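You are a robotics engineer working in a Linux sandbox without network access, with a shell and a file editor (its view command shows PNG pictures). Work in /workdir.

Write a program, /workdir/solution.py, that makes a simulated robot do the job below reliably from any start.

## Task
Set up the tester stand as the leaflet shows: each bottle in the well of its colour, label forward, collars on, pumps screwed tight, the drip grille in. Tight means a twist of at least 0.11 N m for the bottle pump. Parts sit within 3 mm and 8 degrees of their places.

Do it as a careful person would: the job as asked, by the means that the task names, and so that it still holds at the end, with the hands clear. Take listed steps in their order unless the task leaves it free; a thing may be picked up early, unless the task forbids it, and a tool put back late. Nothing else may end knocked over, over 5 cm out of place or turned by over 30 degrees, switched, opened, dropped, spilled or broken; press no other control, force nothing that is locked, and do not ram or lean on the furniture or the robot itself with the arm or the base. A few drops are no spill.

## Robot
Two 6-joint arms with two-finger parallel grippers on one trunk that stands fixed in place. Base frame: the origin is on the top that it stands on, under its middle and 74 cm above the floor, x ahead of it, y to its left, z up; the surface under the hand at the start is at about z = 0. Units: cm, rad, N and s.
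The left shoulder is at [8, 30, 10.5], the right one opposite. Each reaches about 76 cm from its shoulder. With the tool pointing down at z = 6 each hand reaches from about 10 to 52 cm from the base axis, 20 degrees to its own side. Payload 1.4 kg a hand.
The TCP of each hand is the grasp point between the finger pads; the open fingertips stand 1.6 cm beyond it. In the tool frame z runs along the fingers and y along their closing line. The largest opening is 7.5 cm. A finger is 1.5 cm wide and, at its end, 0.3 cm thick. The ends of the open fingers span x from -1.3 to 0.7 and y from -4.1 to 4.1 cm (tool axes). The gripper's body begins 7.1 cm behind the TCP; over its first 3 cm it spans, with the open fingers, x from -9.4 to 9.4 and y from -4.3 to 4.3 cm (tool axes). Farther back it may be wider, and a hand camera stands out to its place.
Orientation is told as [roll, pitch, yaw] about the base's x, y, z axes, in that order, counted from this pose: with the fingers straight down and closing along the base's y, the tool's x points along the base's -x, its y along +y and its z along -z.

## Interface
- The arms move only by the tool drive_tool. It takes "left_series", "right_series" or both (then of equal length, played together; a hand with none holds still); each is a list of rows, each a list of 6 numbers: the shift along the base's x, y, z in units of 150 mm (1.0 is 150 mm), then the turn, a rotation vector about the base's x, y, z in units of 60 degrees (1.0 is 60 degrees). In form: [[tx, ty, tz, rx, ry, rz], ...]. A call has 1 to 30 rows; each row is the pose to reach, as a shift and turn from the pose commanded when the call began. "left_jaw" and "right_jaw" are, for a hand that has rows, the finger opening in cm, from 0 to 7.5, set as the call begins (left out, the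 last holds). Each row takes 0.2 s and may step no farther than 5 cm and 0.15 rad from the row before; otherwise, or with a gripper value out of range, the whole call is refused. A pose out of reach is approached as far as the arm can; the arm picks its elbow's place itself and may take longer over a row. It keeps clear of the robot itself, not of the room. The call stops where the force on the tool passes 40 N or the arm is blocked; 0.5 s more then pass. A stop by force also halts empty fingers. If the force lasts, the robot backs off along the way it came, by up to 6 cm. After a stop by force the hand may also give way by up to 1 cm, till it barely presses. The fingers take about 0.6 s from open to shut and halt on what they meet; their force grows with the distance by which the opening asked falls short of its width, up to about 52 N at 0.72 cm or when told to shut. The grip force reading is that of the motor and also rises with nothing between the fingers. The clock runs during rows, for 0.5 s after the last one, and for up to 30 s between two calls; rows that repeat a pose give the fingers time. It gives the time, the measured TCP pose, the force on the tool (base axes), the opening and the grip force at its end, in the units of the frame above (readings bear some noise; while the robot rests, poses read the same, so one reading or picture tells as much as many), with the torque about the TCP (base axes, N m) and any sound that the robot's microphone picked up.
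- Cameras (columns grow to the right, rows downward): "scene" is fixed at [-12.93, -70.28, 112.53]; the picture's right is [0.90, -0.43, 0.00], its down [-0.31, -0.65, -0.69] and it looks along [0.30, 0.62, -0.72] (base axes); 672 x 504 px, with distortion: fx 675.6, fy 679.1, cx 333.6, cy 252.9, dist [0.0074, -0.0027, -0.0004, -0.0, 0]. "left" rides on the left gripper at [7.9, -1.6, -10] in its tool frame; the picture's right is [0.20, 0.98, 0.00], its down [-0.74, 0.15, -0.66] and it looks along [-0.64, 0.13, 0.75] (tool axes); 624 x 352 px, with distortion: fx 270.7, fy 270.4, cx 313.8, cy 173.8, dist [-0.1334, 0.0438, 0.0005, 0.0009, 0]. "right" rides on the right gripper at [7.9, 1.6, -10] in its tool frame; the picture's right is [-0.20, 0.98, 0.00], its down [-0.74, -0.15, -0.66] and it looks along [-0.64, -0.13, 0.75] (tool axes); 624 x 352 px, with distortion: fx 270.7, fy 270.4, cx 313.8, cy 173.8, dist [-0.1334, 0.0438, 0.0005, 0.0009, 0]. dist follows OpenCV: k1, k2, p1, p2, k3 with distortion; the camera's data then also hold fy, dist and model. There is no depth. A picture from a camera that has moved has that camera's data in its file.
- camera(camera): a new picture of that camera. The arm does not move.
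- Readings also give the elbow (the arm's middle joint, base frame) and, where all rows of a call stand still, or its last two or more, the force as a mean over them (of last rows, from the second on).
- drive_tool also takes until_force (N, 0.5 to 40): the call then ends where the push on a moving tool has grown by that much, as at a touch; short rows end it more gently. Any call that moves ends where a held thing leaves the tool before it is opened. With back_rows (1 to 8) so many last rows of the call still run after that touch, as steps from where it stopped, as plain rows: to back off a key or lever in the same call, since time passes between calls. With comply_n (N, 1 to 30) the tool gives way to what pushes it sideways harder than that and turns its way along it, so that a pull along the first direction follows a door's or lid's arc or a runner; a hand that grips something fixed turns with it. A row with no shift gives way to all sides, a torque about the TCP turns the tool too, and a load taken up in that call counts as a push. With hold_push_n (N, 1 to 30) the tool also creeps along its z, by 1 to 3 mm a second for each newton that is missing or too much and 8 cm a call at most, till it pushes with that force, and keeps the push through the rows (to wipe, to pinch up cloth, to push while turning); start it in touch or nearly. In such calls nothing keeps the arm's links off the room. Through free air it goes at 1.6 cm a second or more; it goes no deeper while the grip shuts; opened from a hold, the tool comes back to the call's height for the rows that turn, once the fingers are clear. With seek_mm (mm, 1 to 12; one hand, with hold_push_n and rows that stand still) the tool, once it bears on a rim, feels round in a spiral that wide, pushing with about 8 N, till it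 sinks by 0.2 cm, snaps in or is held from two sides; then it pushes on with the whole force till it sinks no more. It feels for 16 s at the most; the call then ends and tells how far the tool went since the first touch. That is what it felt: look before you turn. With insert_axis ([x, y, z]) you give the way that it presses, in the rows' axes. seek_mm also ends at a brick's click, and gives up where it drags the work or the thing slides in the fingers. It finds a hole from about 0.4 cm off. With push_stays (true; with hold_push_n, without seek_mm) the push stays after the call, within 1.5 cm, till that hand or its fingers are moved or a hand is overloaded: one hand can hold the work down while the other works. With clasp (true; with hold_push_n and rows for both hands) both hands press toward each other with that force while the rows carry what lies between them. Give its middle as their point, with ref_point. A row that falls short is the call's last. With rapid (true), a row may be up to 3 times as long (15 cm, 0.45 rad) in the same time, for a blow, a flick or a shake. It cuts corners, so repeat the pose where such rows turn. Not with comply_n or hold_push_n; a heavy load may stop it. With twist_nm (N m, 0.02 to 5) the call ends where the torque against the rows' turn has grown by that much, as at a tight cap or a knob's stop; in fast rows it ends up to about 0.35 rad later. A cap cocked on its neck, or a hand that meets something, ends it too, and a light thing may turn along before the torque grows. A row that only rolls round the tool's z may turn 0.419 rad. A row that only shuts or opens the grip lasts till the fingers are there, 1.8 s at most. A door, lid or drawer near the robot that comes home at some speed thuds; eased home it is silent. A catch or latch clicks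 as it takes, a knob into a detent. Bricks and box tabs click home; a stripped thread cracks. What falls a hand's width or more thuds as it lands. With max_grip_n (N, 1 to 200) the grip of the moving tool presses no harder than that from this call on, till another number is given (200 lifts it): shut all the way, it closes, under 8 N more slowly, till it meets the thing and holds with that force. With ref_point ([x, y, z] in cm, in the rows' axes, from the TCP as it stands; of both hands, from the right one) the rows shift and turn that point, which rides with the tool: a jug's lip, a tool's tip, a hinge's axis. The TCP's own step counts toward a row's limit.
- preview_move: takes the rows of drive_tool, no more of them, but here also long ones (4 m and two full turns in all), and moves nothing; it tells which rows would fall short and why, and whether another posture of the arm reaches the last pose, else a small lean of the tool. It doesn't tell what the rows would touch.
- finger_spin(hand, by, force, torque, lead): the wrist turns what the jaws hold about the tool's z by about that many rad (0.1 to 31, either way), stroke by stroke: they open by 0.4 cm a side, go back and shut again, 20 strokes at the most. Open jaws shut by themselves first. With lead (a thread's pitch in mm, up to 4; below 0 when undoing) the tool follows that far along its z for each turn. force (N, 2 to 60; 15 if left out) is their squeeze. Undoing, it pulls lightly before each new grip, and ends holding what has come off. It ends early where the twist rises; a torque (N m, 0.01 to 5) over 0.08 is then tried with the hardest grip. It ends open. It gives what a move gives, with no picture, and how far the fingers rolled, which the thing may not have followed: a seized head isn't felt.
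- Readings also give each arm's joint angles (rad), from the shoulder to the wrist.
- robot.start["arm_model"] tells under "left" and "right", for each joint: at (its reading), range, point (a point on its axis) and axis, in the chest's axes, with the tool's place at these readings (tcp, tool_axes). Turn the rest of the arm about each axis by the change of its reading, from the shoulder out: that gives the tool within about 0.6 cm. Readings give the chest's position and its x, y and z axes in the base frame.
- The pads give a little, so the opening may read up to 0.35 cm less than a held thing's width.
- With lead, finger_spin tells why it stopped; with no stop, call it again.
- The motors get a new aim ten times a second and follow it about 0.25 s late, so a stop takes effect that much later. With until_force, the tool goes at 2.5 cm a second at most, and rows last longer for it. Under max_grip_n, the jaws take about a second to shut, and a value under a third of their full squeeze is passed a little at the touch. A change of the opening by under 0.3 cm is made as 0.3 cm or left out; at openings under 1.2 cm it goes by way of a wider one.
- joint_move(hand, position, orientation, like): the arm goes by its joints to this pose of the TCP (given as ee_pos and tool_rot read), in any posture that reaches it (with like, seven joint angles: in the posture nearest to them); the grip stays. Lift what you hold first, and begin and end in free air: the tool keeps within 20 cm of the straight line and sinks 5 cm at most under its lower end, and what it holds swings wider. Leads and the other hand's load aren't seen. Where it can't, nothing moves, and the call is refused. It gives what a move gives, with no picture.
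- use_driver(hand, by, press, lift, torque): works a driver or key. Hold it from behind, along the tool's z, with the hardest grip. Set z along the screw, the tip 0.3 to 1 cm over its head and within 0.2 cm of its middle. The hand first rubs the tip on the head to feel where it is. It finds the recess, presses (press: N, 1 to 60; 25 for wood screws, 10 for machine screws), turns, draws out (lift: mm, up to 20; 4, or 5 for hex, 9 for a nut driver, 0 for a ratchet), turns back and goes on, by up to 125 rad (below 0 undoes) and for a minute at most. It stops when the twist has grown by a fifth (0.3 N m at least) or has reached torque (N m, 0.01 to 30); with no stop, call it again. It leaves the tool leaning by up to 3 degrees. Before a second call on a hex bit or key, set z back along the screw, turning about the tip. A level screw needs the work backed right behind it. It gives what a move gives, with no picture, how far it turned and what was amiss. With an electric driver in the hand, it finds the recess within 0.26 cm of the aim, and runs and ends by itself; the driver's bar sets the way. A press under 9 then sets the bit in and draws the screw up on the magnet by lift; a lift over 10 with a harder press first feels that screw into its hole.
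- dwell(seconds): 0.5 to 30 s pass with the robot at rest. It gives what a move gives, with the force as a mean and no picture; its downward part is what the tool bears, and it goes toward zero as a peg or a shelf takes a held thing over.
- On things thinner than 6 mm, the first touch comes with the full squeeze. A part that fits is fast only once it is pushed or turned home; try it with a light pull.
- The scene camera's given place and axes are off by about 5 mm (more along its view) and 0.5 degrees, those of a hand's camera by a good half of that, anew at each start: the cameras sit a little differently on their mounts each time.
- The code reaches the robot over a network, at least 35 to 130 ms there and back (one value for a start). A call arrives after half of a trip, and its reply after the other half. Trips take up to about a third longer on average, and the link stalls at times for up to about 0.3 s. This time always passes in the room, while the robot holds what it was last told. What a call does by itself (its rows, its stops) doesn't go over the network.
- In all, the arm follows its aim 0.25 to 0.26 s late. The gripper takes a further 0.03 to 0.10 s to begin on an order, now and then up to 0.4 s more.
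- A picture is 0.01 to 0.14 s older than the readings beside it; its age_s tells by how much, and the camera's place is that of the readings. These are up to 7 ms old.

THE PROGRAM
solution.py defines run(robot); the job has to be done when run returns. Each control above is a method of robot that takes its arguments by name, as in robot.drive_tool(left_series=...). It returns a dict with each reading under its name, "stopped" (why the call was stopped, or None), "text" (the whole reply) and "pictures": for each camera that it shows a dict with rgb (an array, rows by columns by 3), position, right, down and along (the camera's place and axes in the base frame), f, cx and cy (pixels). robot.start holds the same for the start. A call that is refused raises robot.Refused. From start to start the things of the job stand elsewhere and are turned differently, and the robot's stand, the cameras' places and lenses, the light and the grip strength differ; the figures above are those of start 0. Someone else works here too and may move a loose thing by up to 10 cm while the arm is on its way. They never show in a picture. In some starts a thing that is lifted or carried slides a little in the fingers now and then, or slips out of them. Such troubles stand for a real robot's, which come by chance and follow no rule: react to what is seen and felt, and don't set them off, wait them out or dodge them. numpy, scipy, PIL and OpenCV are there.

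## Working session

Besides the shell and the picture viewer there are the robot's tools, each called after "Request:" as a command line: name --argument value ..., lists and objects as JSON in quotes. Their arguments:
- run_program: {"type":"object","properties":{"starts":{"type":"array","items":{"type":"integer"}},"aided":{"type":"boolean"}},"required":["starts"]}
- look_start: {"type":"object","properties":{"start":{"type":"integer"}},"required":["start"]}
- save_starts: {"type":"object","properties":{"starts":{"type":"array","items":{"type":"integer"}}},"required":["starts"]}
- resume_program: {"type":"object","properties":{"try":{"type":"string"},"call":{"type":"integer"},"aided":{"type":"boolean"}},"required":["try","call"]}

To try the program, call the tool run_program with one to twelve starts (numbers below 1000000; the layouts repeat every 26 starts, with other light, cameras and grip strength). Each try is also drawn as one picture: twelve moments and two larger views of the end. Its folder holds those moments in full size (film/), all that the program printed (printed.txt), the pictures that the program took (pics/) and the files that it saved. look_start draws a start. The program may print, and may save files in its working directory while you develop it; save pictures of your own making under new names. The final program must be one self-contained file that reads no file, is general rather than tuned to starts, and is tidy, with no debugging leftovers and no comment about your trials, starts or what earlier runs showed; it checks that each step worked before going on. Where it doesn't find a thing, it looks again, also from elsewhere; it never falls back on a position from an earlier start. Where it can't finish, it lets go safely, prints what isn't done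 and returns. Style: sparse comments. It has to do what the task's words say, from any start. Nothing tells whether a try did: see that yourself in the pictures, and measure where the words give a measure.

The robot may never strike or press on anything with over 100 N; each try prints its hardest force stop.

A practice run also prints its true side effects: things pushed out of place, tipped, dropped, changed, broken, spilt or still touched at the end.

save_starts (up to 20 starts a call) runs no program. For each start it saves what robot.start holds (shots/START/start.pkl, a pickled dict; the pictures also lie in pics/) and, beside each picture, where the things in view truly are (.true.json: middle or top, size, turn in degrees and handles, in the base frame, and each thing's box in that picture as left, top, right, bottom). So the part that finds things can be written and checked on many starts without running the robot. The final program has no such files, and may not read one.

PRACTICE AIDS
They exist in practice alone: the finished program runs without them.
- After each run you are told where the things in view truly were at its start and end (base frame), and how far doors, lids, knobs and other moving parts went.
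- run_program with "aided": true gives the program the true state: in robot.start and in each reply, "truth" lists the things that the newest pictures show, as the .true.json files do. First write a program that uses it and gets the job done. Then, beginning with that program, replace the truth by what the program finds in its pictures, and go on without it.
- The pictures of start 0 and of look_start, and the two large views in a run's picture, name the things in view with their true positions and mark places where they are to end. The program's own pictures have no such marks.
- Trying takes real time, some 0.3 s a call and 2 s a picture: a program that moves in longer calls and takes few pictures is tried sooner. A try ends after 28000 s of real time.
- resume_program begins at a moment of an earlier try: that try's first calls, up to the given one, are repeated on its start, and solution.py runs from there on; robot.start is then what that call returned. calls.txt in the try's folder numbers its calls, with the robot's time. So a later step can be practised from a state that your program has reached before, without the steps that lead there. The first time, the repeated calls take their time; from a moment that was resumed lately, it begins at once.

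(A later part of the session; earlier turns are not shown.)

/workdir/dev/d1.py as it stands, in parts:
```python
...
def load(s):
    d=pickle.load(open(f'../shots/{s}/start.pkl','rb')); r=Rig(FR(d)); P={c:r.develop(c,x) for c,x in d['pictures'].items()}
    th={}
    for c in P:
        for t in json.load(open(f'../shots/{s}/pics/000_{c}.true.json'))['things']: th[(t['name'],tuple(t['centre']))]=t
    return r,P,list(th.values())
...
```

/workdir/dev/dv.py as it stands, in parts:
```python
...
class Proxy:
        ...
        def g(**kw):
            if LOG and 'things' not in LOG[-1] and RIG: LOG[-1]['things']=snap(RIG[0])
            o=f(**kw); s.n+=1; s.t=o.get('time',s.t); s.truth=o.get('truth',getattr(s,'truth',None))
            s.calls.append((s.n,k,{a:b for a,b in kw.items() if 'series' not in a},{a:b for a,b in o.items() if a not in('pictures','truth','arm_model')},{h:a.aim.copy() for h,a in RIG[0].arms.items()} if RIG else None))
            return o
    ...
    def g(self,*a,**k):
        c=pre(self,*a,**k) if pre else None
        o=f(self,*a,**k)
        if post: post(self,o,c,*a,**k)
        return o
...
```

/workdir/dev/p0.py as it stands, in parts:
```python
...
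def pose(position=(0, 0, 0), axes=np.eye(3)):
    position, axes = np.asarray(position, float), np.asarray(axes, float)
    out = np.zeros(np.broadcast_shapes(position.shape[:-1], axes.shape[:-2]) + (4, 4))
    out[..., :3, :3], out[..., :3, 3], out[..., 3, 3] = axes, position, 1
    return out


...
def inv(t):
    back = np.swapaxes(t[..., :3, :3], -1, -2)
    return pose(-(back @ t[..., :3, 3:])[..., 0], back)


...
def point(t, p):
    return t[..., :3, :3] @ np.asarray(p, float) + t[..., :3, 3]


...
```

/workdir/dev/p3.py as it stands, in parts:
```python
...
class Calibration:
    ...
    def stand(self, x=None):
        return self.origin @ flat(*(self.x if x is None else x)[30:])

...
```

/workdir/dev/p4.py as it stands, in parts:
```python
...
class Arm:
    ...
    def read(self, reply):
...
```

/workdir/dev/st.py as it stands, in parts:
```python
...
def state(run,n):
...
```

Request:
run_program --starts '[0,2,3,5,7,8,9,10,11,12,13,14]' --aided true

```text
start 0: the program ran to its end; ended at 1542 s after 1047 calls; force stops 1, the hardest at 42 N; side effects: none; picture: runs/019_start0/film.png
truly, at the start (base frame, cm): blue tester bottle middle [31.9, 49.2, 5.7], turned -8.0 degrees; tester collar middle [45.2, 25.1, 0.5], turned 11.0 degrees; orange tester bottle middle [25.4, 53.0, 5.7], turned -94.0 degrees; tester collar middle [46.0, 32.1, 0.5], turned 158.0 degrees; green tester bottle middle [10.7, 65.5, 5.7], turned 29.0 degrees; tester collar middle [14.0, -8.3, 0.5], turned -33.0 degrees; pink tester bottle middle [5.7, 54.3, 5.7], turned 173.0 degrees; tester collar middle [16.8, 14.9, 0.5], turned -101.0 degrees; drip grille middle [21.0, 33.1, 0.7], turned -101.0 degrees; bottle pump middle [47.2, 2.2, 1.5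], turned -116.0 degrees; bottle pump middle [41.1, 27.7, 3.8], turned -64.0 degrees; bottle pump middle [17.3, 3.7, 1.5], turned -88.0 degrees; bottle pump middle [28.6, 1.4, 1.5], turned -119.0 degrees; leaflet middle [64.8, 18.8, 13.3], turned -91.0 degrees
truly, at the end (base frame, cm): blue tester bottle middle [36.6, 35.3, 6.5], turned -90.0 degrees; tester collar middle [36.6, 18.9, 10.3], turned 174.0 degrees; orange tester bottle middle [20.3, 30.6, 2.3], turned -94.0 degrees; tester collar middle [36.6, 35.3, 10.3], turned 85.0 degrees; green tester bottle middle [36.5, 18.9, 6.5], turned -92.0 degrees; tester collar middle [20.6, 34.9, 2.2], turned 175.0 degrees; pink tester bottle middle [36.5, 10.7, 6.5], turned -92.0 degrees; tester collar middle [36.5, 10.7, 10.3], turned -59.0 degrees; drip grille middle [30.1, 22.9, 3.3], turned -90.0 degrees; bottle pump middle [48.3, 8.3, 1.6], turned -175.0 degrees; bottle pump middle [36.7, 18.2, 9.3], turned 19.0 degrees; bottle pump middle [37.1, 35.7, 9.3], turned 128.0 degrees; bottle pump middle [36.4, 11.4, 9.3], turned -175.0 degrees; detangler middle [17.5, -70.5, 4.0], turned -80.0 degrees; gift tray middle [31.5, -75.0, 1.8], turned -90.0 degrees; bath foam middle [9.5, -75.5, 4.0], turned -85.0 degrees
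Not done: 1 pump(s) not in place troubles 24 crash 0 t 1542 wall 1964 cpu 209

start 2: the program ran to its end; ended at 1076 s after 680 calls; force stops 0; side effects: none; picture: runs/019_start2/film.png
truly, at the start (base frame, cm): blue tester bottle middle [54.1, 6.3, 5.7], turned -66.0 degrees; tester collar middle [46.3, -28.8, 0.5], turned -115.0 degrees; orange tester bottle middle [25.7, -2.9, 5.7], turned -154.0 degrees; tester collar middle [39.9, -4.0, 0.5], turned 51.0 degrees; green tester bottle middle [19.7, 19.9, 5.7], turned -43.0 degrees; tester collar middle [46.1, -37.3, 0.5], turned 111.0 degrees; pink tester bottle middle [46.5, 12.7, 5.7], turned 84.0 degrees; tester collar middle [18.5, -26.6, 0.5], turned 46.0 degrees; drip grille middle [20.9, 8.0, 0.7], turned -5.0 degrees; bottle pump middle [14.9, -45.2, 1.5], turned -5.0 degrees; bottle pump middle [45.0, -56.4, 1.5], turned 108.0 degrees; bottle pump middle [36.4, -68.5, 1.5], turned 87.0 degrees; bottle pump middle [28.2, -45.1, 1.5], turned -112.0 degrees; leaflet middle [66.0, -32.1, 13.3], turned -90.0 degrees; sealed cotton pads carton middle [68.0, 27.0, 4.5], turned -89.0 degrees; sealed tint gloves carton middle [68.0, 55.0, 4.5], turned -82.0 degrees
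truly, at the end (base frame, cm): blue tester bottle middle [36.5, -14.7, 6.5], turned -92.0 degrees; tester collar middle [36.4, -31.0, 10.3], turned 35.0 degrees; green tester bottle middle [36.5, -31.1, 6.5], turned -92.0 degrees; tester collar middle [36.5, -39.2, 10.3], turned -154.0 degrees; pink tester bottle middle [36.5, -39.3, 6.5], turned -92.0 degrees; tester collar middle [36.5, -14.7, 10.3], turned 104.0 degrees; drip grille middle [30.2, -27.0, 3.3], turned -90.0 degrees; bottle pump middle [37.0, -14.1, 9.3], turned 140.0 degrees; bottle pump middle [36.8, -22.3, 9.3], turned 155.0 degrees; bottle pump middle [37.1, -30.7, 9.3], turned 119.0 degrees; bottle pump middle [36.3, -38.6, 9.3], turned -163.0 degrees; small mirror middle [45.5, 67.8, 4.7], turned -110.0 degrees; grooved post middle [47.0, 78.0, 5.2], turned -98.0 degrees
The tester stand is set up. troubles 8 crash 0 t 1075 wall 1294 cpu 112

start 3: the program ran to its end; ended at 4565 s after 2118 calls; force stops 10, the hardest at 48 N; side effects: ts pump on the floor; ts pump on the floor; picture: runs/019_start3/film.png
truly, at the start (base frame, cm): blue tester bottle middle [12.8, 16.7, 5.7], turned -115.0 degrees; tester collar middle [9.2, 9.6, 0.5], turned -22.0 degrees; orange tester bottle middle [32.2, 12.6, 5.7], turned 130.0 degrees; tester collar middle [50.8, -4.5, 0.5], turned 164.0 degrees; green tester bottle middle [8.4, -4.2, 5.7], turned -100.0 degrees; tester collar middle [54.7, -15.8, 0.5], turned 23.0 degrees; pink tester bottle middle [24.2, 23.5, 5.7], turned 126.0 degrees; tester collar middle [35.6, -24.3, 0.5], turned 151.0 degrees; drip grille middle [-13.0, 18.4, 0.7], turned -31.0 degrees; bottle pump middle [33.4, -35.4, 1.5], turned -131.0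 degrees; bottle pump middle [42.0, 9.5, 1.3], turned 27.0 degrees; bottle pump middle [35.5, -26.3, 2.6], turned -122.0 degrees; bottle pump middle [40.9, 7.3, 1.9], turned -172.0 degrees; leaflet middle [49.7, 19.0, 13.3], turned -49.0 degrees; sealed cotton pads carton middle [14.8, 60.1, 4.5], turned -44.0 degrees
truly, at the end (base frame, cm): blue tester bottle middle [22.1, 8.3, 6.5], turned -47.0 degrees; tester collar middle [22.0, 8.3, 10.3], turned 32.0 degrees; orange tester bottle middle [27.9, 2.7, 6.5], turned -45.0 degrees; tester collar middle [33.6, -3.3, 10.3], turned -99.0 degrees; green tester bottle middle [33.6, -3.3, 6.5], turned -45.0 degrees; tester collar middle [27.8, 2.7, 10.3], turned -159.0 degrees; pink tester bottle middle [39.5, -9.1, 6.5], turned -47.0 degrees; tester collar middle [39.4, -9.1, 10.3], turned -169.0 degrees; drip grille middle [26.3, -4.7, 3.3], turned -45.0 degrees; bottle pump middle [22.0, 9.1, 9.3], turned -174.0 degrees; bottle pump middle [14.6, -44.9, -72.4], turned -58.0 degrees; bottle pump middle [40.1, -9.5, 9.3], turned 54.0 degrees; sealed cotton pads carton middle [15.3, 60.5, 4.5], turned -46.0 degrees; small mirror middle [-29.9, 73.1, 4.7], turned -65.0 degrees
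Not done: 2 pump(s) not in place troubles 46 crash 0 t 4565 wall 3986 cpu 732

start 5: the program ran to its end; ended at 389 s after 211 calls; force stops 0; side effects: none; picture: runs/019_start5/film.png
truly, at the start (base frame, cm): blue tester bottle middle [53.8, 48.6, 5.7], turned 70.0 degrees; tester collar middle [22.7, 7.7, 0.5], turned -66.0 degrees; orange tester bottle middle [49.0, 38.0, 5.7], turned 66.0 degrees; tester collar middle [16.4, 13.4, 0.5], turned 84.0 degrees; green tester bottle middle [33.1, 37.5, 5.7], turned 111.0 degrees; tester collar middle [48.5, -1.4, 0.5], turned -86.0 degrees; pink tester bottle middle [47.9, 8.9, 5.7], turned 145.0 degrees; tester collar middle [12.2, 3.3, 0.5], turned 73.0 degrees; drip grille middle [16.2, 47.1, 0.7], turned -98.0 degrees; bottle pump middle [36.1, -2.5, 4.3], turned 23.0 degrees; bottle pump middle [19.2, -16.5, 1.5], turned 97.0 degrees; bottle pump middle [49.1, 30.0, 1.6], turned 4.0 degrees; bottle pump middle [16.5, -8.4, 1.5], turned -123.0 degrees; leaflet middle [64.8, 1.3, 13.3], turned -86.0 degrees
truly, at the end (base frame, cm): blue tester bottle middle [36.5, 25.2, 6.5], turned -90.0 degrees; tester collar middle [22.7, 7.7, 0.5], turned -66.0 degrees; orange tester bottle middle [36.5, 17.1, 6.5], turned -89.0 degrees; tester collar middle [16.4, 13.4, 0.5], turned 84.0 degrees; green tester bottle middle [36.4, 9.0, 6.5], turned -90.0 degrees; tester collar middle [48.5, -1.4, 0.5], turned -86.0 degrees; pink tester bottle middle [47.9, 8.9, 5.7], turned 145.0 degrees; tester collar middle [12.2, 3.3, 0.5], turned 73.0 degrees; drip grille middle [30.2, 13.0, 3.3], turned 90.0 degrees; bottle pump middle [36.1, -2.5, 4.3], turned 23.0 degrees; bottle pump middle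 [49.1, 30.0, 1.6], turned 4.0 degrees; bottle pump middle [16.5, -8.4, 1.5], turned -123.0 degrees; detangler middle [17.5, -80.5, 4.0], turned -80.0 degrees; gift tray middle [31.5, -85.0, 1.8], turned -90.0 degrees; bath foam middle [9.5, -85.5, 4.0], turned -85.0 degrees
Not done: 4 pump(s) not in place troubles 25 crash 0 t 389 wall 520 cpu 94

start 7: the program ran to its end; ended at 1529 s after 993 calls; force stops 0; side effects: none; picture: runs/019_start7/film.png
truly, at the start (base frame, cm): blue tester bottle middle [69.5, 35.6, 5.7], turned -48.0 degrees; tester collar middle [58.7, 30.9, 0.5], turned -105.0 degrees; orange tester bottle middle [33.0, 19.9, 5.7], turned 104.0 degrees; tester collar middle [14.0, 17.6, 0.5], turned -125.0 degrees; green tester bottle middle [61.9, 18.3, 5.7], turned -58.0 degrees; tester collar middle [56.2, 9.1, 0.5], turned -34.0 degrees; pink tester bottle middle [66.7, 28.1, 5.7], turned -168.0 degrees; drip grille middle [43.2, 43.7, 0.7], turned 74.0 degrees; bottle pump middle [35.9, -9.3, 1.5], turned -29.0 degrees; bottle pump middle [26.4, 11.9, 1.5], turned -79.0 degrees; bottle pump middle [24.5, 4.0, 1.5], turned -7.0 degrees; bottle pump middle [33.4, -4.1, 1.2], turned -51.0 degrees; leaflet middle [57.5, -11.1, 13.3], turned -135.0 degrees
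truly, at the end (base frame, cm): blue tester bottle middle [50.8, 20.4, 6.5], turned -137.0 degrees; tester collar middle [45.0, 14.6, 10.3], turned -78.0 degrees; orange tester bottle middle [45.0, 14.6, 6.5], turned -137.0 degrees; tester collar middle [39.1, 8.8, 10.3], turned -178.0 degrees; green tester bottle middle [39.2, 8.8, 6.5], turned -137.0 degrees; tester collar middle [33.4, 3.0, 10.3], turned -101.0 degrees; pink tester bottle middle [33.4, 3.0, 6.5], turned -137.0 degrees; tester collar middle [50.8, 20.4, 10.3], turned -7.0 degrees; drip grille middle [37.6, 16.1, 3.3], turned 45.0 degrees; bottle pump middle [33.0, 3.6, 9.3], turned -151.0 degrees; bottle pump middle [51.4, 20.7, 9.3], turned 115.0 degrees; bottle pump middle [39.1, 9.5, 9.3], turned -175.0 degrees; bottle pump middle [44.8, 15.3, 9.3], turned -167.0 degrees; gift tray middle [-30.8, -54.1, 1.8], turned -135.0 degrees
The tester stand is set up. troubles 13 crash 0 t 1528 wall 1809 cpu 189

start 8: the program ran to its end; ended at 1777 s after 918 calls; force stops 0; side effects: none; picture: runs/019_start8/film.png
truly, at the start (base frame, cm): blue tester bottle middle [57.7, 30.9, 5.7], turned -41.0 degrees; tester collar middle [25.1, 0.7, 0.5], turned 82.0 degrees; orange tester bottle middle [20.0, 26.4, 5.7], turned -81.0 degrees; tester collar middle [22.0, -28.8, 0.5], turned -166.0 degrees; green tester bottle middle [46.9, 6.0, 5.7], turned -121.0 degrees; tester collar middle [12.2, 6.2, 0.5], turned -158.0 degrees; pink tester bottle middle [18.2, 19.1, 5.7], turned -147.0 degrees; tester collar middle [12.1, -4.5, 0.5], turned 46.0 degrees; drip grille middle [35.3, 32.2, 0.7], turned -76.0 degrees; bottle pump middle [15.3, -14.6, 1.5], turned 111.0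 degrees; bottle pump middle [27.4, -23.4, 1.5], turned -14.0 degrees; bottle pump middle [43.3, -39.3, 1.5], turned -122.0 degrees; bottle pump middle [31.6, -27.9, 1.5], turned 100.0 degrees; sealed cotton pads carton middle [68.0, 47.0, 4.5], turned -89.0 degrees; leaflet middle [63.0, -3.1, 13.3], turned -84.0 degrees
truly, at the end (base frame, cm): blue tester bottle middle [36.5, 5.3, 6.5], turned -92.0 degrees; tester collar middle [36.5, -2.8, 10.3], turned -159.0 degrees; orange tester bottle middle [36.5, -2.9, 6.5], turned -92.0 degrees; tester collar middle [36.4, -19.3, 10.3], turned -136.0 degrees; green tester bottle middle [36.5, -11.1, 6.5], turned -92.0 degrees; tester collar middle [36.6, -11.1, 10.3], turned -161.0 degrees; pink tester bottle middle [36.5, -19.3, 6.5], turned -89.0 degrees; tester collar middle [36.5, 5.4, 10.3], turned 58.0 degrees; drip grille middle [30.2, -6.9, 3.3], turned -90.0 degrees; bottle pump middle [37.1, -10.6, 9.3], turned 128.0 degrees; bottle pump middle [37.1, -2.5, 9.3], turned 124.0 degrees; bottle pump middle [39.1, -34.4, 1.6], turned 24.0 degrees; bottle pump middle [36.7, 6.0, 9.3], turned 166.0 degrees
Not done: 1 pump(s) not in place troubles 28 crash 0 t 1776 wall 1880 cpu 244

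start 9: the program ran to its end; ended at 1393 s after 910 calls; force stops 0; side effects: none; picture: runs/019_start9/film.png
truly, at the start (base frame, cm): blue tester bottle middle [33.7, 31.7, 5.7], turned -121.0 degrees; tester collar middle [48.5, -11.7, 0.5], turned -79.0 degrees; orange tester bottle middle [46.2, 11.2, 5.7], turned -59.0 degrees; tester collar middle [45.2, -1.2, 0.5], turned -32.0 degrees; green tester bottle middle [32.2, 11.3, 5.7], turned 102.0 degrees; tester collar middle [38.4, -35.5, 0.5], turned 78.0 degrees; pink tester bottle middle [42.1, -9.4, 5.7], turned -98.0 degrees; tester collar middle [18.3, -35.8, 0.5], turned -6.0 degrees; drip grille middle [18.3, 10.6, 0.7], turned 68.0 degrees; bottle pump middle [21.3, -24.1, 1.5], turned 149.0 degrees; bottle pump middle [23.2, -35.4, 1.5], turned -142.0 degrees; bottle pump middle [47.2, -47.3, 1.5], turned -63.0 degrees; bottle pump middle [32.0, -39.2, 1.9], turned -63.0 degrees; leaflet middle [63.7, -26.1, 13.3], turned -90.0 degrees; sealed cotton pads carton middle [68.0, 37.0, 4.5], turned -89.0 degrees
truly, at the end (base frame, cm): blue tester bottle middle [36.5, -4.7, 6.5], turned -92.0 degrees; tester collar middle [36.5, -29.3, 10.3], turned -156.0 degrees; orange tester bottle middle [36.5, -12.9, 6.5], turned -92.0 degrees; tester collar middle [36.5, -4.7, 10.3], turned 40.0 degrees; green tester bottle middle [36.5, -21.1, 6.5], turned -91.0 degrees; tester collar middle [36.6, -12.8, 10.3], turned -163.0 degrees; pink tester bottle middle [36.5, -29.3, 6.5], turned -92.0 degrees; tester collar middle [36.5, -21.1, 10.3], turned -7.0 degrees; drip grille middle [30.2, -17.0, 3.3], turned 90.0 degrees; bottle pump middle [36.5, -4.0, 9.3], turned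 178.0 degrees; bottle pump middle [37.0, -12.4, 9.3], turned 133.0 degrees; bottle pump middle [37.0, -20.5, 9.3], turned 141.0 degrees; bottle pump middle [36.2, -28.7, 9.3], turned -153.0 degrees
The tester stand is set up. troubles 9 crash 0 t 1392 wall 1621 cpu 139

start 10: the program ran to its end; ended at 637 s after 385 calls; force stops 0; side effects: none; picture: runs/019_start10/film.png
truly, at the start (base frame, cm): blue tester bottle middle [50.1, 31.3, 5.7], turned -146.0 degrees; tester collar middle [30.4, 47.3, 0.5], turned -12.0 degrees; orange tester bottle middle [50.9, 52.4, 5.7], turned 79.0 degrees; tester collar middle [13.7, 10.7, 0.5], turned 0.0 degrees; green tester bottle middle [30.2, 34.5, 5.7], turned -65.0 degrees; tester collar middle [43.6, -5.9, 0.5], turned -47.0 degrees; pink tester bottle middle [43.0, 0.9, 5.7], turned 81.0 degrees; tester collar middle [41.1, -12.3, 0.5], turned -89.0 degrees; drip grille middle [17.6, 39.2, 0.7], turned 79.0 degrees; bottle pump middle [15.8, -20.4, 1.5], turned -10.0 degrees; bottle pump middle [36.2, -21.5, 1.5], turned -14.0 degrees; bottle pump middle [22.2, -7.6, 1.6], turned 12.0 degrees; bottle pump middle [31.3, -12.5, 1.5], turned 73.0 degrees; leaflet middle [59.1, -5.5, 13.3], turned -94.0 degrees; sealed cotton pads carton middle [63.0, 62.0, 4.5], turned -89.0 degrees
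truly, at the end (base frame, cm): blue tester bottle middle [31.5, 20.3, 6.5], turned -90.0 degrees; tester collar middle [30.4, 47.3, 0.5], turned -12.0 degrees; orange tester bottle middle [31.5, 12.2, 6.5], turned -90.0 degrees; tester collar middle [13.7, 10.7, 0.5], turned 0.0 degrees; green tester bottle middle [31.4, 3.8, 6.5], turned -90.0 degrees; tester collar middle [43.6, -6.1, 0.5], turned -50.0 degrees; pink tester bottle middle [53.1, -33.1, 2.3], turned -31.0 degrees; tester collar middle [41.1, -12.3, 0.5], turned -89.0 degrees; drip grille middle [25.1, 8.1, 3.3], turned -90.0 degrees; bottle pump middle [15.8, -20.4, 1.5], turned -10.0 degrees; bottle pump middle [36.2, -21.5, 1.5], turned -14.0 degrees; bottle pump middle [22.2, -7.8, 1.6], turned 24.0 degrees; bottle pump middle [31.3, -12.6, 1.5], turned 74.0 degrees; detangler middle [12.5, -85.5, 4.0], turned -80.0 degrees; sealed cotton pads carton middle [63.0, 62.0, 4.5], turned -89.0 degrees
Not done: 4 pump(s) not in place troubles 30 crash 0 t 636 wall 716 cpu 98

start 11: the program ran to its end; ended at 1280 s after 793 calls; force stops 1, the hardest at 40 N; side effects: none; picture: runs/019_start11/film.png
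truly, at the start (base frame, cm): blue tester bottle middle [43.8, 2.5, 5.7], turned 125.0 degrees; tester collar middle [-2.2, -18.8, 0.5], turned -2.0 degrees; orange tester bottle middle [43.5, 29.5, 5.7], turned -80.0 degrees; tester collar middle [37.4, 6.1, 0.5], turned 79.0 degrees; green tester bottle middle [50.7, 34.4, 5.7], turned 2.0 degrees; tester collar middle [20.4, -27.2, 0.5], turned -145.0 degrees; pink tester bottle middle [34.9, 18.7, 5.7], turned 80.0 degrees; tester collar middle [43.5, -7.2, 0.5], turned 141.0 degrees; drip grille middle [21.8, 34.6, 0.7], turned 94.0 degrees; bottle pump middle [31.3, -25.3, 1.5], turned 94.0 degrees; bottle pump middle [44.1, -8.6, 4.0], turned -169.0 degrees; bottle pump middle [14.4, -8.1, 1.5], turned 46.0 degrees; bottle pump middle [42.6, -27.6, 1.5], turned -44.0 degrees; sealed cotton pads carton middle [63.0, 47.0, 4.5], turned -89.0 degrees; leaflet middle [59.6, -6.1, 13.3], turned -88.0 degrees
truly, at the end (base frame, cm): blue tester bottle middle [31.5, 5.3, 6.5], turned -92.0 degrees; tester collar middle [31.5, -11.1, 10.3], turned -8.0 degrees; orange tester bottle middle [31.5, -2.9, 6.5], turned -92.0 degrees; tester collar middle [31.4, 5.3, 10.3], turned 64.0 degrees; green tester bottle middle [31.5, -11.1, 6.5], turned -92.0 degrees; tester collar middle [31.5, -19.3, 10.3], turned 137.0 degrees; pink tester bottle middle [31.5, -19.3, 6.5], turned -92.0 degrees; tester collar middle [31.6, -2.9, 10.3], turned 84.0 degrees; drip grille middle [25.3, -7.0, 3.3], turned -90.0 degrees; bottle pump middle [31.7, -10.4, 9.3], turned 163.0 degrees; bottle pump middle [30.9, -19.7, 9.3], turned -58.0 degrees; bottle pump middle [31.6, 6.0, 9.3], turned 171.0 degrees; bottle pump middle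 [31.6, -2.2, 9.3], turned 173.0 degrees; sealed cotton pads carton middle [63.0, 47.0, 4.5], turned -89.0 degrees
The tester stand is set up. troubles 5 crash 0 t 1280 wall 1512 cpu 134

start 12: the program ran to its end; ended at 1105 s after 747 calls; force stops 1, the hardest at 41 N; side effects: ts pump is still touched; ts grille is still touched; picture: runs/019_start12/film.png
truly, at the start (base frame, cm): blue tester bottle middle [26.3, 9.1, 5.7], turned 9.0 degrees; tester collar middle [46.7, -5.6, 0.5], turned -132.0 degrees; orange tester bottle middle [34.1, 16.1, 5.7], turned -2.0 degrees; green tester bottle middle [43.9, 13.7, 5.7], turned -153.0 degrees; tester collar middle [12.8, -52.6, 0.5], turned -56.0 degrees; pink tester bottle middle [14.5, 0.1, 5.7], turned 177.0 degrees; tester collar middle [12.8, -23.3, 0.5], turned 149.0 degrees; drip grille middle [28.8, 36.7, 0.7], turned 64.0 degrees; bottle pump middle [46.9, -28.5, 1.5], turned 163.0 degrees; bottle pump middle [37.5, -32.5, 1.9], turned 101.0 degrees; bottle pump middle [23.0, -27.1, 1.5], turned 153.0 degrees; bottle pump middle [44.6, -36.3, 1.6], turned -138.0 degrees; leaflet middle [65.9, -22.5, 13.3], turned -89.0 degrees; sealed cotton pads carton middle [68.0, 42.0, 4.5], turned -89.0 degrees
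truly, at the end (base frame, cm): blue tester bottle middle [36.5, 0.3, 6.5], turned -92.0 degrees; tester collar middle [36.5, -16.1, 10.3], turned 149.0 degrees; orange tester bottle middle [36.5, -7.9, 6.5], turned -92.0 degrees; tester collar middle [37.0, -25.0, 10.5], turned -14.0 degrees; green tester bottle middle [36.5, -16.1, 6.5], turned -92.0 degrees; tester collar middle [36.5, -7.9, 10.3], turned 135.0 degrees; pink tester bottle middle [36.7, -24.6, 6.7], turned -90.0 degrees; tester collar middle [36.5, 0.3, 10.3], turned -149.0 degrees; drip grille middle [30.3, -12.1, 3.3], turned -90.0 degrees; bottle pump middle [36.6, 1.0, 9.3], turned 170.0 degrees; bottle pump middle [36.9, -15.5, 9.3], turned 149.0 degrees; bottle pump middle [36.6, -7.2, 9.3], turned 169.0 degrees; bottle pump middle [37.3, -24.6, 13.9], turned 141.0 degrees; leaflet middle [65.9, -22.5, 13.3], turned -89.0 degrees
Not done: 1 pump(s) not in place troubles 34 crash 0 t 1105 wall 1332 cpu 127

start 13: the program ran to its end; ended at 1987 s after 1133 calls; force stops 0; side effects: none; picture: runs/019_start13/film.png
truly, at the start (base frame, cm): blue tester bottle middle [15.1, 18.5, 5.7], turned -103.0 degrees; tester collar middle [12.4, 8.6, 0.5], turned 168.0 degrees; orange tester bottle middle [27.2, -5.0, 5.7], turned 94.0 degrees; tester collar middle [41.2, 7.1, 0.5], turned -138.0 degrees; green tester bottle middle [20.9, -0.3, 5.7], turned 174.0 degrees; tester collar middle [46.4, -5.1, 0.5], turned -24.0 degrees; pink tester bottle middle [34.8, 17.0, 5.7], turned -167.0 degrees; tester collar middle [32.4, -34.7, 0.5], turned 123.0 degrees; drip grille middle [15.3, -23.6, 0.7], turned 133.0 degrees; bottle pump middle [37.7, -39.4, 1.5],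 turned 65.0 degrees; bottle pump middle [54.4, 1.1, 2.2], turned -139.0 degrees; bottle pump middle [46.9, -30.7, 1.5], turned 25.0 degrees; sealed cotton pads carton middle [29.0, 46.0, 4.5], turned -44.0 degrees; leaflet middle [64.0, 5.3, 13.3], turned -49.0 degrees
truly, at the end (base frame, cm): blue tester bottle middle [36.2, -5.8, 6.5], turned -47.0 degrees; tester collar middle [42.1, -11.6, 10.3], turned 99.0 degrees; orange tester bottle middle [42.0, -11.6, 6.5], turned -45.0 degrees; tester collar middle [47.7, -17.5, 10.3], turned -166.0 degrees; green tester bottle middle [47.7, -17.4, 6.5], turned -45.0 degrees; tester collar middle [53.6, -23.2, 10.3], turned -8.0 degrees; pink tester bottle middle [53.6, -23.2, 6.5], turned -47.0 degrees; tester collar middle [36.2, -5.7, 10.3], turned 122.0 degrees; drip grille middle [37.8, -16.2, 3.6], turned -45.0 degrees; bottle pump middle [36.5, -5.1, 9.3], turned 156.0 degrees; bottle pump middle [66.2, -51.0, 1.6], turned -75.0 degrees; bottle pump middle [53.6, -22.5, 9.3], turned 180.0 degrees; sealed cotton pads carton middle [29.0, 46.0, 4.5], turned -44.0 degrees
Not done: 2 pump(s) not in place troubles 25 crash 0 t 1987 wall 2147 cpu 305

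start 14: the program ran to its end; ended at 1493 s after 881 calls; force stops 2, the hardest at 40 N; side effects: none; picture: runs/019_start14/film.png
truly, at the start (base frame, cm): blue tester bottle middle [51.3, 20.4, 5.7], turned -118.0 degrees; tester collar middle [5.0, -8.5, 0.5], turned -143.0 degrees; orange tester bottle middle [47.9, -4.7, 5.7], turned 147.0 degrees; tester collar middle [41.0, 8.6, 0.5], turned -11.0 degrees; green tester bottle middle [47.5, -17.2, 5.7], turned 94.0 degrees; tester collar middle [21.5, -6.1, 0.5], turned -19.0 degrees; pink tester bottle middle [27.1, 14.2, 5.7], turned 23.0 degrees; tester collar middle [25.4, -59.6, 0.5], turned -170.0 degrees; drip grille middle [26.0, 23.1, 0.7], turned -2.0 degrees; bottle pump middle [18.6, -21.1, 1.5], turned 129.0 degrees; bottle pump middle [26.2, -25.9, 1.5], turned -28.0 degrees; bottle pump middle [48.0, -38.5, 1.5], turned -82.0 degrees; bottle pump middle [16.3, -45.1, 1.5], turned 87.0 degrees; leaflet middle [62.8, -14.7, 13.3], turned -92.0 degrees; sealed cotton pads carton middle [68.0, 37.0, 4.5], turned -89.0 degrees
truly, at the end (base frame, cm): blue tester bottle middle [36.5, -4.7, 6.5], turned -92.0 degrees; tester collar middle [36.5, -21.1, 10.3], turned 81.0 degrees; orange tester bottle middle [36.5, -12.9, 6.5], turned -92.0 degrees; green tester bottle middle [36.5, -21.1, 6.5], turned -92.0 degrees; tester collar middle [36.6, -29.3, 10.3], turned -92.0 degrees; pink tester bottle middle [36.5, -29.3, 6.5], turned -91.0 degrees; drip grille middle [30.3, -17.0, 3.3], turned -90.0 degrees; bottle pump middle [37.1, -20.7, 9.3], turned 125.0 degrees; bottle pump middle [36.4, -28.6, 9.3], turned -172.0 degrees; bottle pump middle [37.2, -12.6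, 9.3], turned 110.0 degrees; small mirror middle [45.5, 77.8, 4.7], turned -110.0 degrees
The tester stand is set up. troubles 4 crash 0 t 1493 wall 1637 cpu 155
```

```bash
cd /workdir/dev; cat > tb.py <<'E'
import sys,re,glob,itertools
for run in sys.argv[1:]:
  for f in sorted(glob.glob('/workdir/runs/%s/out.txt'%run)):
    T=[(l.split()[0],re.sub(r'^the ','',l.split('TROUBLE')[1].strip())[:60]) for l in open(f) if 'TROUBLE' in l]
    print(f.split('/')[-2],'; '.join('%s%s %s'%(g[0][0],'-'+g[-1][0][1:]+'x%d'%len(g) if len(g)>1 else '',k) for k,g in ((k,list(g)) for k,g in itertools.groupby(T,key=lambda t:t[1]))))
E
python tb.py '019_*'
```

```text
019_start0 #169-222x3 collar is not seen where it was; #255 collar can't be taken as planned; #393 right hand can't turn the pump; #454 fingers closed to 0.0 cm on the pump; #754 left arm was stopped: stopped in row 4 (left hand): the arm ; #806 left arm was stopped: stopped in row 4 (left hand): the forc; #945 pump doesn't go in; #945 there is no place for the pump as it is held; #1000 pump is not in its seat; #1004-1016x12 no pump can be taken; #1046 pump is not in its seat
019_start10 #124 grille has slid in the fingers; #151-221x3 grille is not in its seat; #274 blue bottle has slid in the fingers; #302 orange bottle has slid in the fingers; #327 pink bottle is not seen where it was; #339 right arm was stopped: stopped in row 4 (right hand): the he; #340 right arm was stopped: stopped in row 16 (right hand): the h; #344-384x21 no bottle can be taken
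019_start11 #138 right arm was stopped: stopped in row 8 (right hand): the he; #220 pink bottle has slid in the fingers; #300 collar is not seen where it was; #457 right fingers were stopped; #692 no pump can be taken
019_start12 #130 left arm can't reach so far; #132 orange bottle has slid in the fingers; #316 collar is not seen where it was; #747 left arm was stopped: stopped in row 2 (left hand): the forc; #747-747x30 there is no place for the pump as it is held
019_start13 #149 grille is not in its seat; #222 blue bottle is not seen where it was; #516-896x12 no pump can be taken; #1058 pump doesn't go in; #1058-1058x3 there is no place for the pump as it is held; #1080-1132x7 no pump can be taken
019_start14 #437-602x2 right fingers were stopped; #658 no pump can be taken; #780 pump lies otherwise than it seemed
019_start2 #58 grille is not seen where it was; #254 right arm was stopped: stopped in row 7 (right hand): the he; #565-571x6 no pump can be taken
019_start3 #120 no grille can be taken; #232 orange bottle is not seen where it was; #243 orange bottle has slid in the fingers; #349-351x2 collar is not seen where it was; #427-429x3 no collar can be taken; #648-698x2 no pump can be taken; #718 pump can't be taken as planned; #774 left arm was stopped: stopped in row 3 (left hand): the forc; #796 left arm was stopped: stopped in row 5 (left hand): the forc; #818 left arm was stopped: stopped in row 3 (left hand): the forc; #839 left arm was stopped: stopped in row 4 (left hand): the forc; #860 left arm was stopped: stopped in row 5 (left hand): the forc; #886 left arm was stopped: stopped in row 2 (left hand): the forc; #898 left arm was stopped: stopped in row 5 (left hand): the forc; #903 left arm was stopped: stopped in row 4 (left hand): the forc; #910 left arm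 was stopped: stopped in row 22 (left hand): the for; #915 left arm was stopped: stopped in row 5 (left hand): the forc; #984 left hand can't turn the pump; #1052-2117x24 no pump can be taken
019_start5 #48 grille is not seen where it was; #175-210x24 no bottle can be taken
019_start7 #194-290x2 fingers closed to 0.0 cm on the collar; #334-336x2 collar is not seen where it was; #348 fingers closed to 0.8 cm on the collar; #376 no collar can be taken; #382-388x3 collar can't be taken as planned; #390 collar is not seen where it was; #516 right hand can't turn the pump; #685 pump has slid in the fingers; #874 no pump can be taken
019_start8 #182-302x5 collar is not seen where it was; #637 no pump can be taken; #640 pump is not seen where it was; #649 right arm was stopped: stopped in row 8 (right hand): the he; #689-917x20 no pump can be taken
019_start9 #175 left arm was stopped: stopped in row 18 (left hand): the hel; #192 green bottle has slid in the fingers; #323 green bottle doesn't go in; #325 green bottle has slid in the fingers; #494-496x2 no collar can be taken; #736 pump has slid in the fingers; #803-805x2 no pump can be taken
```

```bash
cd /workdir/dev; grep -E "PICK|TROUBLE|doubt" ../runs/019_start5/out.txt | head -16 | cut -c1-120; python st.py 019_start5 176; python - <<'E'
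from st import *
r,d,L,l=state('019_start5',176)
for t in r.things: print(t,t.sure,t.seated,point(inv(r.stand.pose),t.centre).round(1),t.pose[:3,2].round(2),round(t.merit,1))
E
python v.py 019_start5 1.3 175 180 190 206
```

```text
#46 PICK grille left cost 5.7 lean 8 open 6.0 FINAL [18. 47.  0.] t 116
#48   doubt grille [18. 47.  0.]
#48 TROUBLE the grille is not seen where it was 
#48 PICK grille left cost 5.6 lean 8 open 6.0 FINAL [17. 47.  0.] t 120
#68 PICK orange bottle left cost 4.4 lean 36 open 6.0 FINAL [50. 38. -0.] t 142
#70   doubt green bottle [34. 38. -0.]
#97 PICK green bottle left cost 5.3 lean 18 open 6.0 FINAL [34. 37. -0.] t 182
#113 PICK green bottle left cost 3.8 lean 27 open 7.0 FINAL [11. 63.  0.] t 203
#138 PICK blue bottle left cost 8.1 lean 45 open 6.0 spot [-55. -19.] [55. 48.  0.] t 234
#154 PICK blue bottle left cost 3.7 lean 27 open 7.0 FINAL [12. 67.  0.] t 256
#175 TROUBLE no bottle can be taken 
#175   doubt pink bottle [48.  8.  0.]
#177 TROUBLE no bottle can be taken 
#177 TROUBLE no bottle can be taken 
#177   doubt pink bottle [48.  8. -0.]
#179 TROUBLE no bottle can be taken 
collar True False [ -0.3 -17.3   0.3] [-0.01  0.    1.  ] 9.5
collar True False [  5.3 -11.1   0.5] [0. 0. 1.] 7.2
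collar True False [  9.7 -21.6   0.6] [-0.  0.  1.] 6.1
pump True False [13.2  2.9  3.5] [ 0.01  0.96 -0.27] 4.1
collar True False [14.2 15.1  0.2] [ 0. -0.  1.] 7.5
orange bottle True True [-4.1  2.8  5.3] [0. 0. 1.] 3.6
blue bottle True True [-12.3   2.8   5.3] [0. 0. 1.] 7.4
pump True False [ 20.1 -19.2   2.1] [-0.91  0.41 -0.05] 7.4
pink bottle False False [ 4.1 14.2  4.5] [0.   0.01 1.  ] 1.5
pump True False [ 29.8 -12.    2.2] [ 0.95  0.3  -0.04] 5.0
pump True False [-14.5  15.2   1.3] [ 0.24 -0.97 -0.09] 7.5
grille True True [ 0.  -3.5  3.3] [0. 0. 1.] 8.9
green bottle True True [4.1 2.8 5.3] [0. 0. 1.] 4.9
```

View /tmp/a.png

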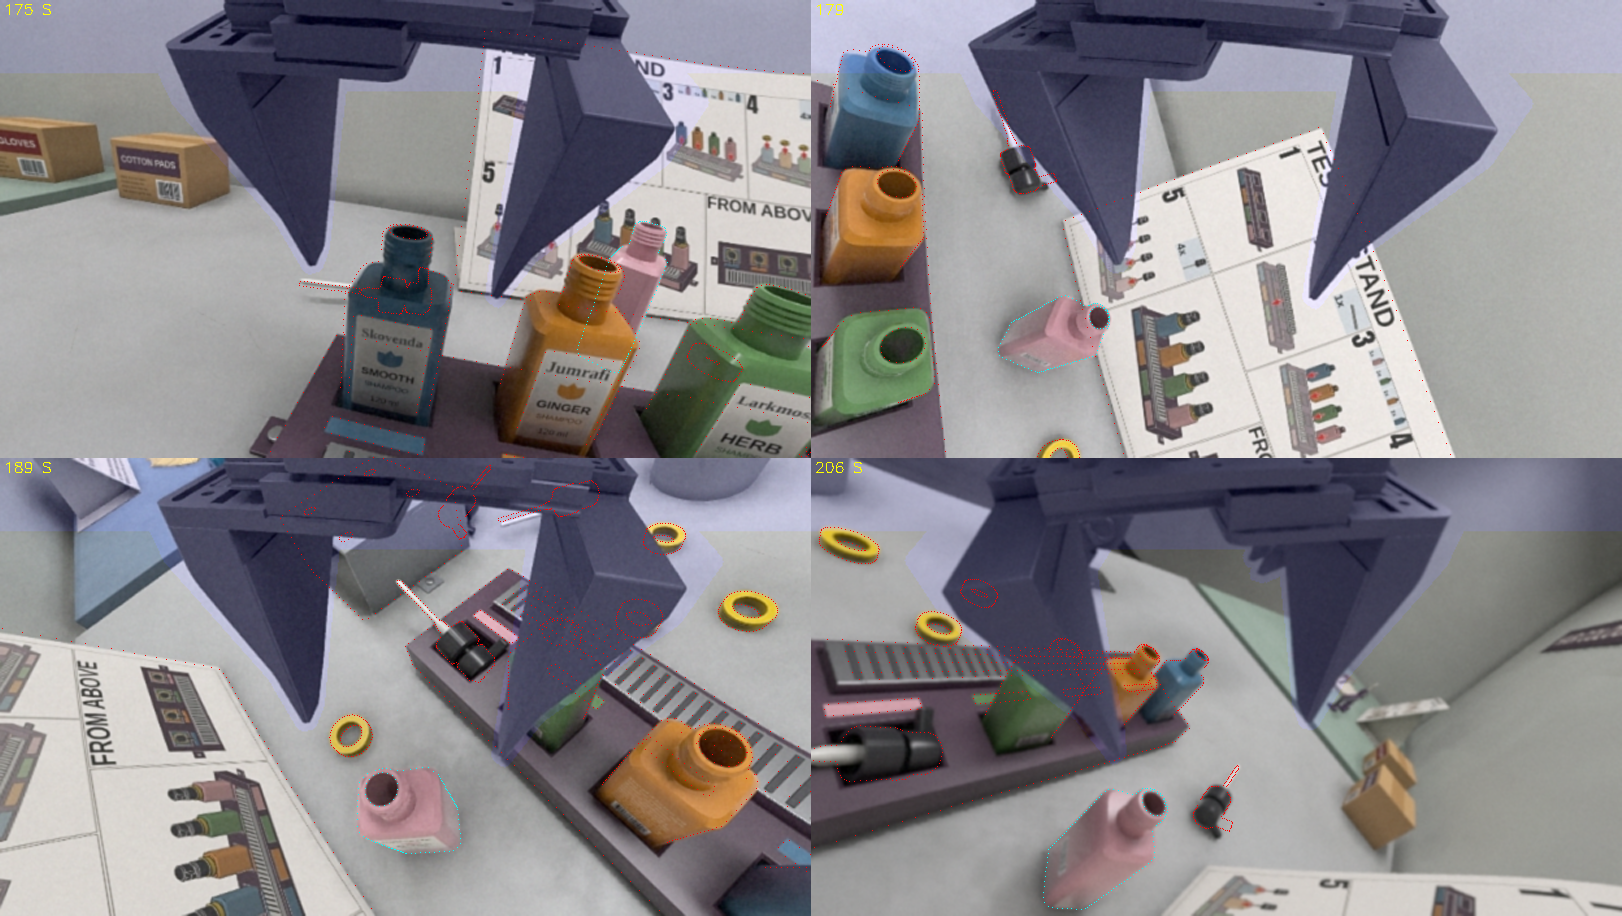

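```bash
cd /workdir/dev; cat > sl.py <<'E'
from v import *
for d in sorted(glob.glob('/workdir/runs/'+sys.argv[1])):
    L=pickle.load(open(d+'/log.pkl','rb')); O=open(d+'/out.txt').read().split('\n')
    for i,c in enumerate(L['calls']):
        s=c[3].get('stopped')
        if s and 'torque' not in s:
            h='left' if 'left' in s[:40] else 'right'; pk=[l for l in O if l.startswith('#') and ('PICK' in l or 'PUT' in l) and int(l.split()[0][1:])<c[0]][-1]
            print(d.split('/')[-1][4:],c[0],s[11:70],'|',np.round(c[3][h+'_ee_pos']),'w %.2f'%c[3][h+'_gripper_width'],'|',pk[:75])
E
python sl.py '019_*' | cut -c1-210
```

```text
start0 754 row 4 (left hand): the arm was blocked; the commanded pose  | [36. 26. 15.] w 2.94 | #657 PUT pump left cost 0.2 lean 56 open 5.4 FINAL t 1052
start0 806 row 4 (left hand): the force on the tool passed its limit a | [36. 27. 15.] w 2.94 | #754 PUT pump left cost 0.3 lean 35 open 5.3 FINAL t 1150
start10 339 row 4 (right hand): the held thing left the tool; the comma | [43.  1. 11.] w 2.04 | #331 PICK pink bottle right cost 7.9 lean 36 open 6.0 spot [56. 10.] [43.  
start10 340 row 16 (right hand): the held thing left the tool; the comm | [ 41. -38.  18.] w 0.00 | #339 PUT pink bottle right cost 4.5 lean 36 open 4.4 spot [55.  5.] t 532
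start11 138 row 8 (right hand): the held thing left the tool; the comma | [18.  3. 21.] w 0.00 | #137 PUT pink bottle right cost 0.2 lean 26 open 7.0 FINAL t 237
start11 457 row 1 (right hand): the force on the tool passed its limit  | [ 18. -60.   3.] w 4.28 | #451 PUT pump right cost 4.0 lean -89 open 5.4 spot [ 51. -10.] t 692
start12 747 row 2 (left hand): the force on the tool passed its limit a | [ 37. -25.  16.] w 2.99 | #659 PUT pump left cost 0.4 lean 81 open 5.4 FINAL t 1021
start14 437 row 1 (right hand): the force on the tool passed its limit  | [12. 10.  2.] w 5.08 | #431 PUT pump right cost 4.3 lean 79 open 5.4 spot [-28. -23.] t 679
start14 602 row 1 (right hand): the force on the tool passed its limit  | [  6. -64.   2.] w 4.09 | #596 PUT pump right cost 5.9 lean -87 open 4.1 spot [ 49. -28.] t 944
start2 254 row 7 (right hand): the held thing left the tool; the comma | [ 47. -33.  22.] w 0.00 | #253 PUT collar right cost 0.5 lean 19 open 5.8 FINAL t 380
start3 774 row 3 (left hand): the force on the tool passed its limit a | [ 1. 57.  8.] w 5.39 | #768 PICK pump left cost 4.6 lean 73 open 5.4 FINAL [-1. 56.  2.] t 1379
start3 796 row 5 (left hand): the force on the tool passed its limit a | [ 0. 56.  7.] w 5.39 | #790 PICK pump left cost 7.5 lean 73 open 5.4 FINAL [-2. 56.  2.] t 1426
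start3 818 row 3 (left hand): the force on the tool passed its limit a | [ 2. 57.  8.] w 5.39 | #812 PICK pump left cost 9.3 lean 73 open 5.4 FINAL [-1. 56.  2.] t 1478
start3 839 row 4 (left hand): the force on the tool passed its limit a | [ 1. 57.  7.] w 5.39 | #833 PICK pump left cost 12.0 lean 73 open 5.4 FINAL [-2. 56.  2.] t 1522
start3 860 row 5 (left hand): the force on the tool passed its limit a | [ 1. 57.  6.] w 5.39 | #854 PICK pump left cost 13.8 lean 73 open 5.4 FINAL [-1. 56.  2.] t 1571
start3 886 row 2 (left hand): the force on the tool passed its limit a | [-0. 56.  4.] w 5.39 | #876 PICK pump left cost 15.3 lean 82 open 5.4 FINAL [-1. 56.  2.] t 1621
start3 898 row 5 (left hand): the force on the tool passed its limit a | [ 1. 57.  7.] w 5.39 | #892 PICK pump left cost 16.0 lean 73 open 5.4 FINAL [-1. 56.  2.] t 1653
start3 903 row 4 (left hand): the force on the tool passed its limit a | [ 1. 57.  7.] w 5.39 | #898 PICK pump left cost 18.0 lean 73 open 5.4 FINAL [-1. 56.  2.] t 1673
start3 910 row 22 (left hand): the force on the tool passed its limit  | [ 1. 56.  7.] w 5.39 | #909 PICK pump left cost 20.8 lean 73 open 5.4 FINAL [-1. 56.  1.] t 1695
start3 915 row 5 (left hand): the force on the tool passed its limit a | [ 1. 57.  7.] w 5.39 | #910 PICK pump left cost 22.3 lean 73 open 5.4 FINAL [-1. 56.  1.] t 1709
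start8 649 row 8 (right hand): the held thing left the tool; the comma | [ 33. -55.  22.] w 0.00 | #648 PUT pump right cost 12.4 lean -82 open 2.8 spot [ 52. -17.] t 1099
start9 175 row 18 (left hand): the held thing left the tool; the comma | [14. -0. 12.] w 1.07 | #174 PUT green bottle left cost 3.8 lean 28 open 7.0 spot [-16. -21.] t 287
```

```bash
cd /workdir/dev; awk '/^#65[0-9] PICK/,/^#747/' ../runs/019_start12/out.txt | cut -c1-112 | head -40; python v.py 019_start12 .85 661 672 690 720 735 745
```

```text
#651 PICK pump left cost 3.8 lean 82 open 5.4 FINAL [12. 10.  2.] t 1011
#659   held w 2.99 q 0.79 (0.11 -0.04 0.06|0.4 0.5 -0.2)
#659 PUT pump left cost 0.4 lean 81 open 5.4 FINAL t 1021
#667   hover (0.05 0.11 0.01|-0.2 -0.4 0.0)  err (-0.00 -0.00 0.00|-0.0 0.0 -0.0)
#670   sink 4.8 True (-0.03 0.03 3.71|1.5 -0.8 -0.0) [0.1, 0.4, 1.5]
#672   load True q 0.71 (-0.12 0.25 -0.05|3.8 2.2 -2.3)
#679   hover (-0.08 0.03 0.03|-0.3 0.2 0.0)  err (0.32 -0.07 -0.20|-0.0 -0.0 -0.0)
#681   sink -0.2 False (-0.11 -0.01 0.46|-0.7 0.4 0.1) [-1.1, -0.3, 2.1]
#683   hover (0.04 0.01 0.12|0.5 -0.3 0.0)  err (0.37 -0.07 -0.18|-0.0 0.0 -0.0)
#685   sink -0.2 False (-0.23 -0.18 0.39|-0.9 0.4 -0.1) [-1.6, 0.6, 1.9]
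#704   hover (-0.18 -0.02 -0.02|-0.4 0.2 -0.0)  err (0.28 -0.13 -0.65|0.0 0.0 -0.0)
#705   sink -0.2 False (-0.19 -0.21 0.71|-1.2 0.5 -0.1) [-3.4, -0.2, 2.6]
#724   hover (0.07 -0.02 0.07|0.0 -0.2 0.0)  err (0.59 -0.05 -0.96|-0.0 0.0 -0.0)
#726   sink -0.2 False (-0.16 -0.20 0.60|-0.9 0.3 -0.0) [-2.1, 0.2, 1.6]
#738   load True q 0.80 (-0.06 0.09 -0.03|4.0 2.2 -0.0)
#743   load True q 0.63 (-0.10 0.35 -0.02|9.2 3.7 -0.2)
the left arm was stopped: stopped in row 2 (left hand): the force on the tool passed its limit at 41 N (the read
#747 TROUBLE the left arm was stopped: stopped in row 2 (left hand): the force on the tool passed its limit at 4
```

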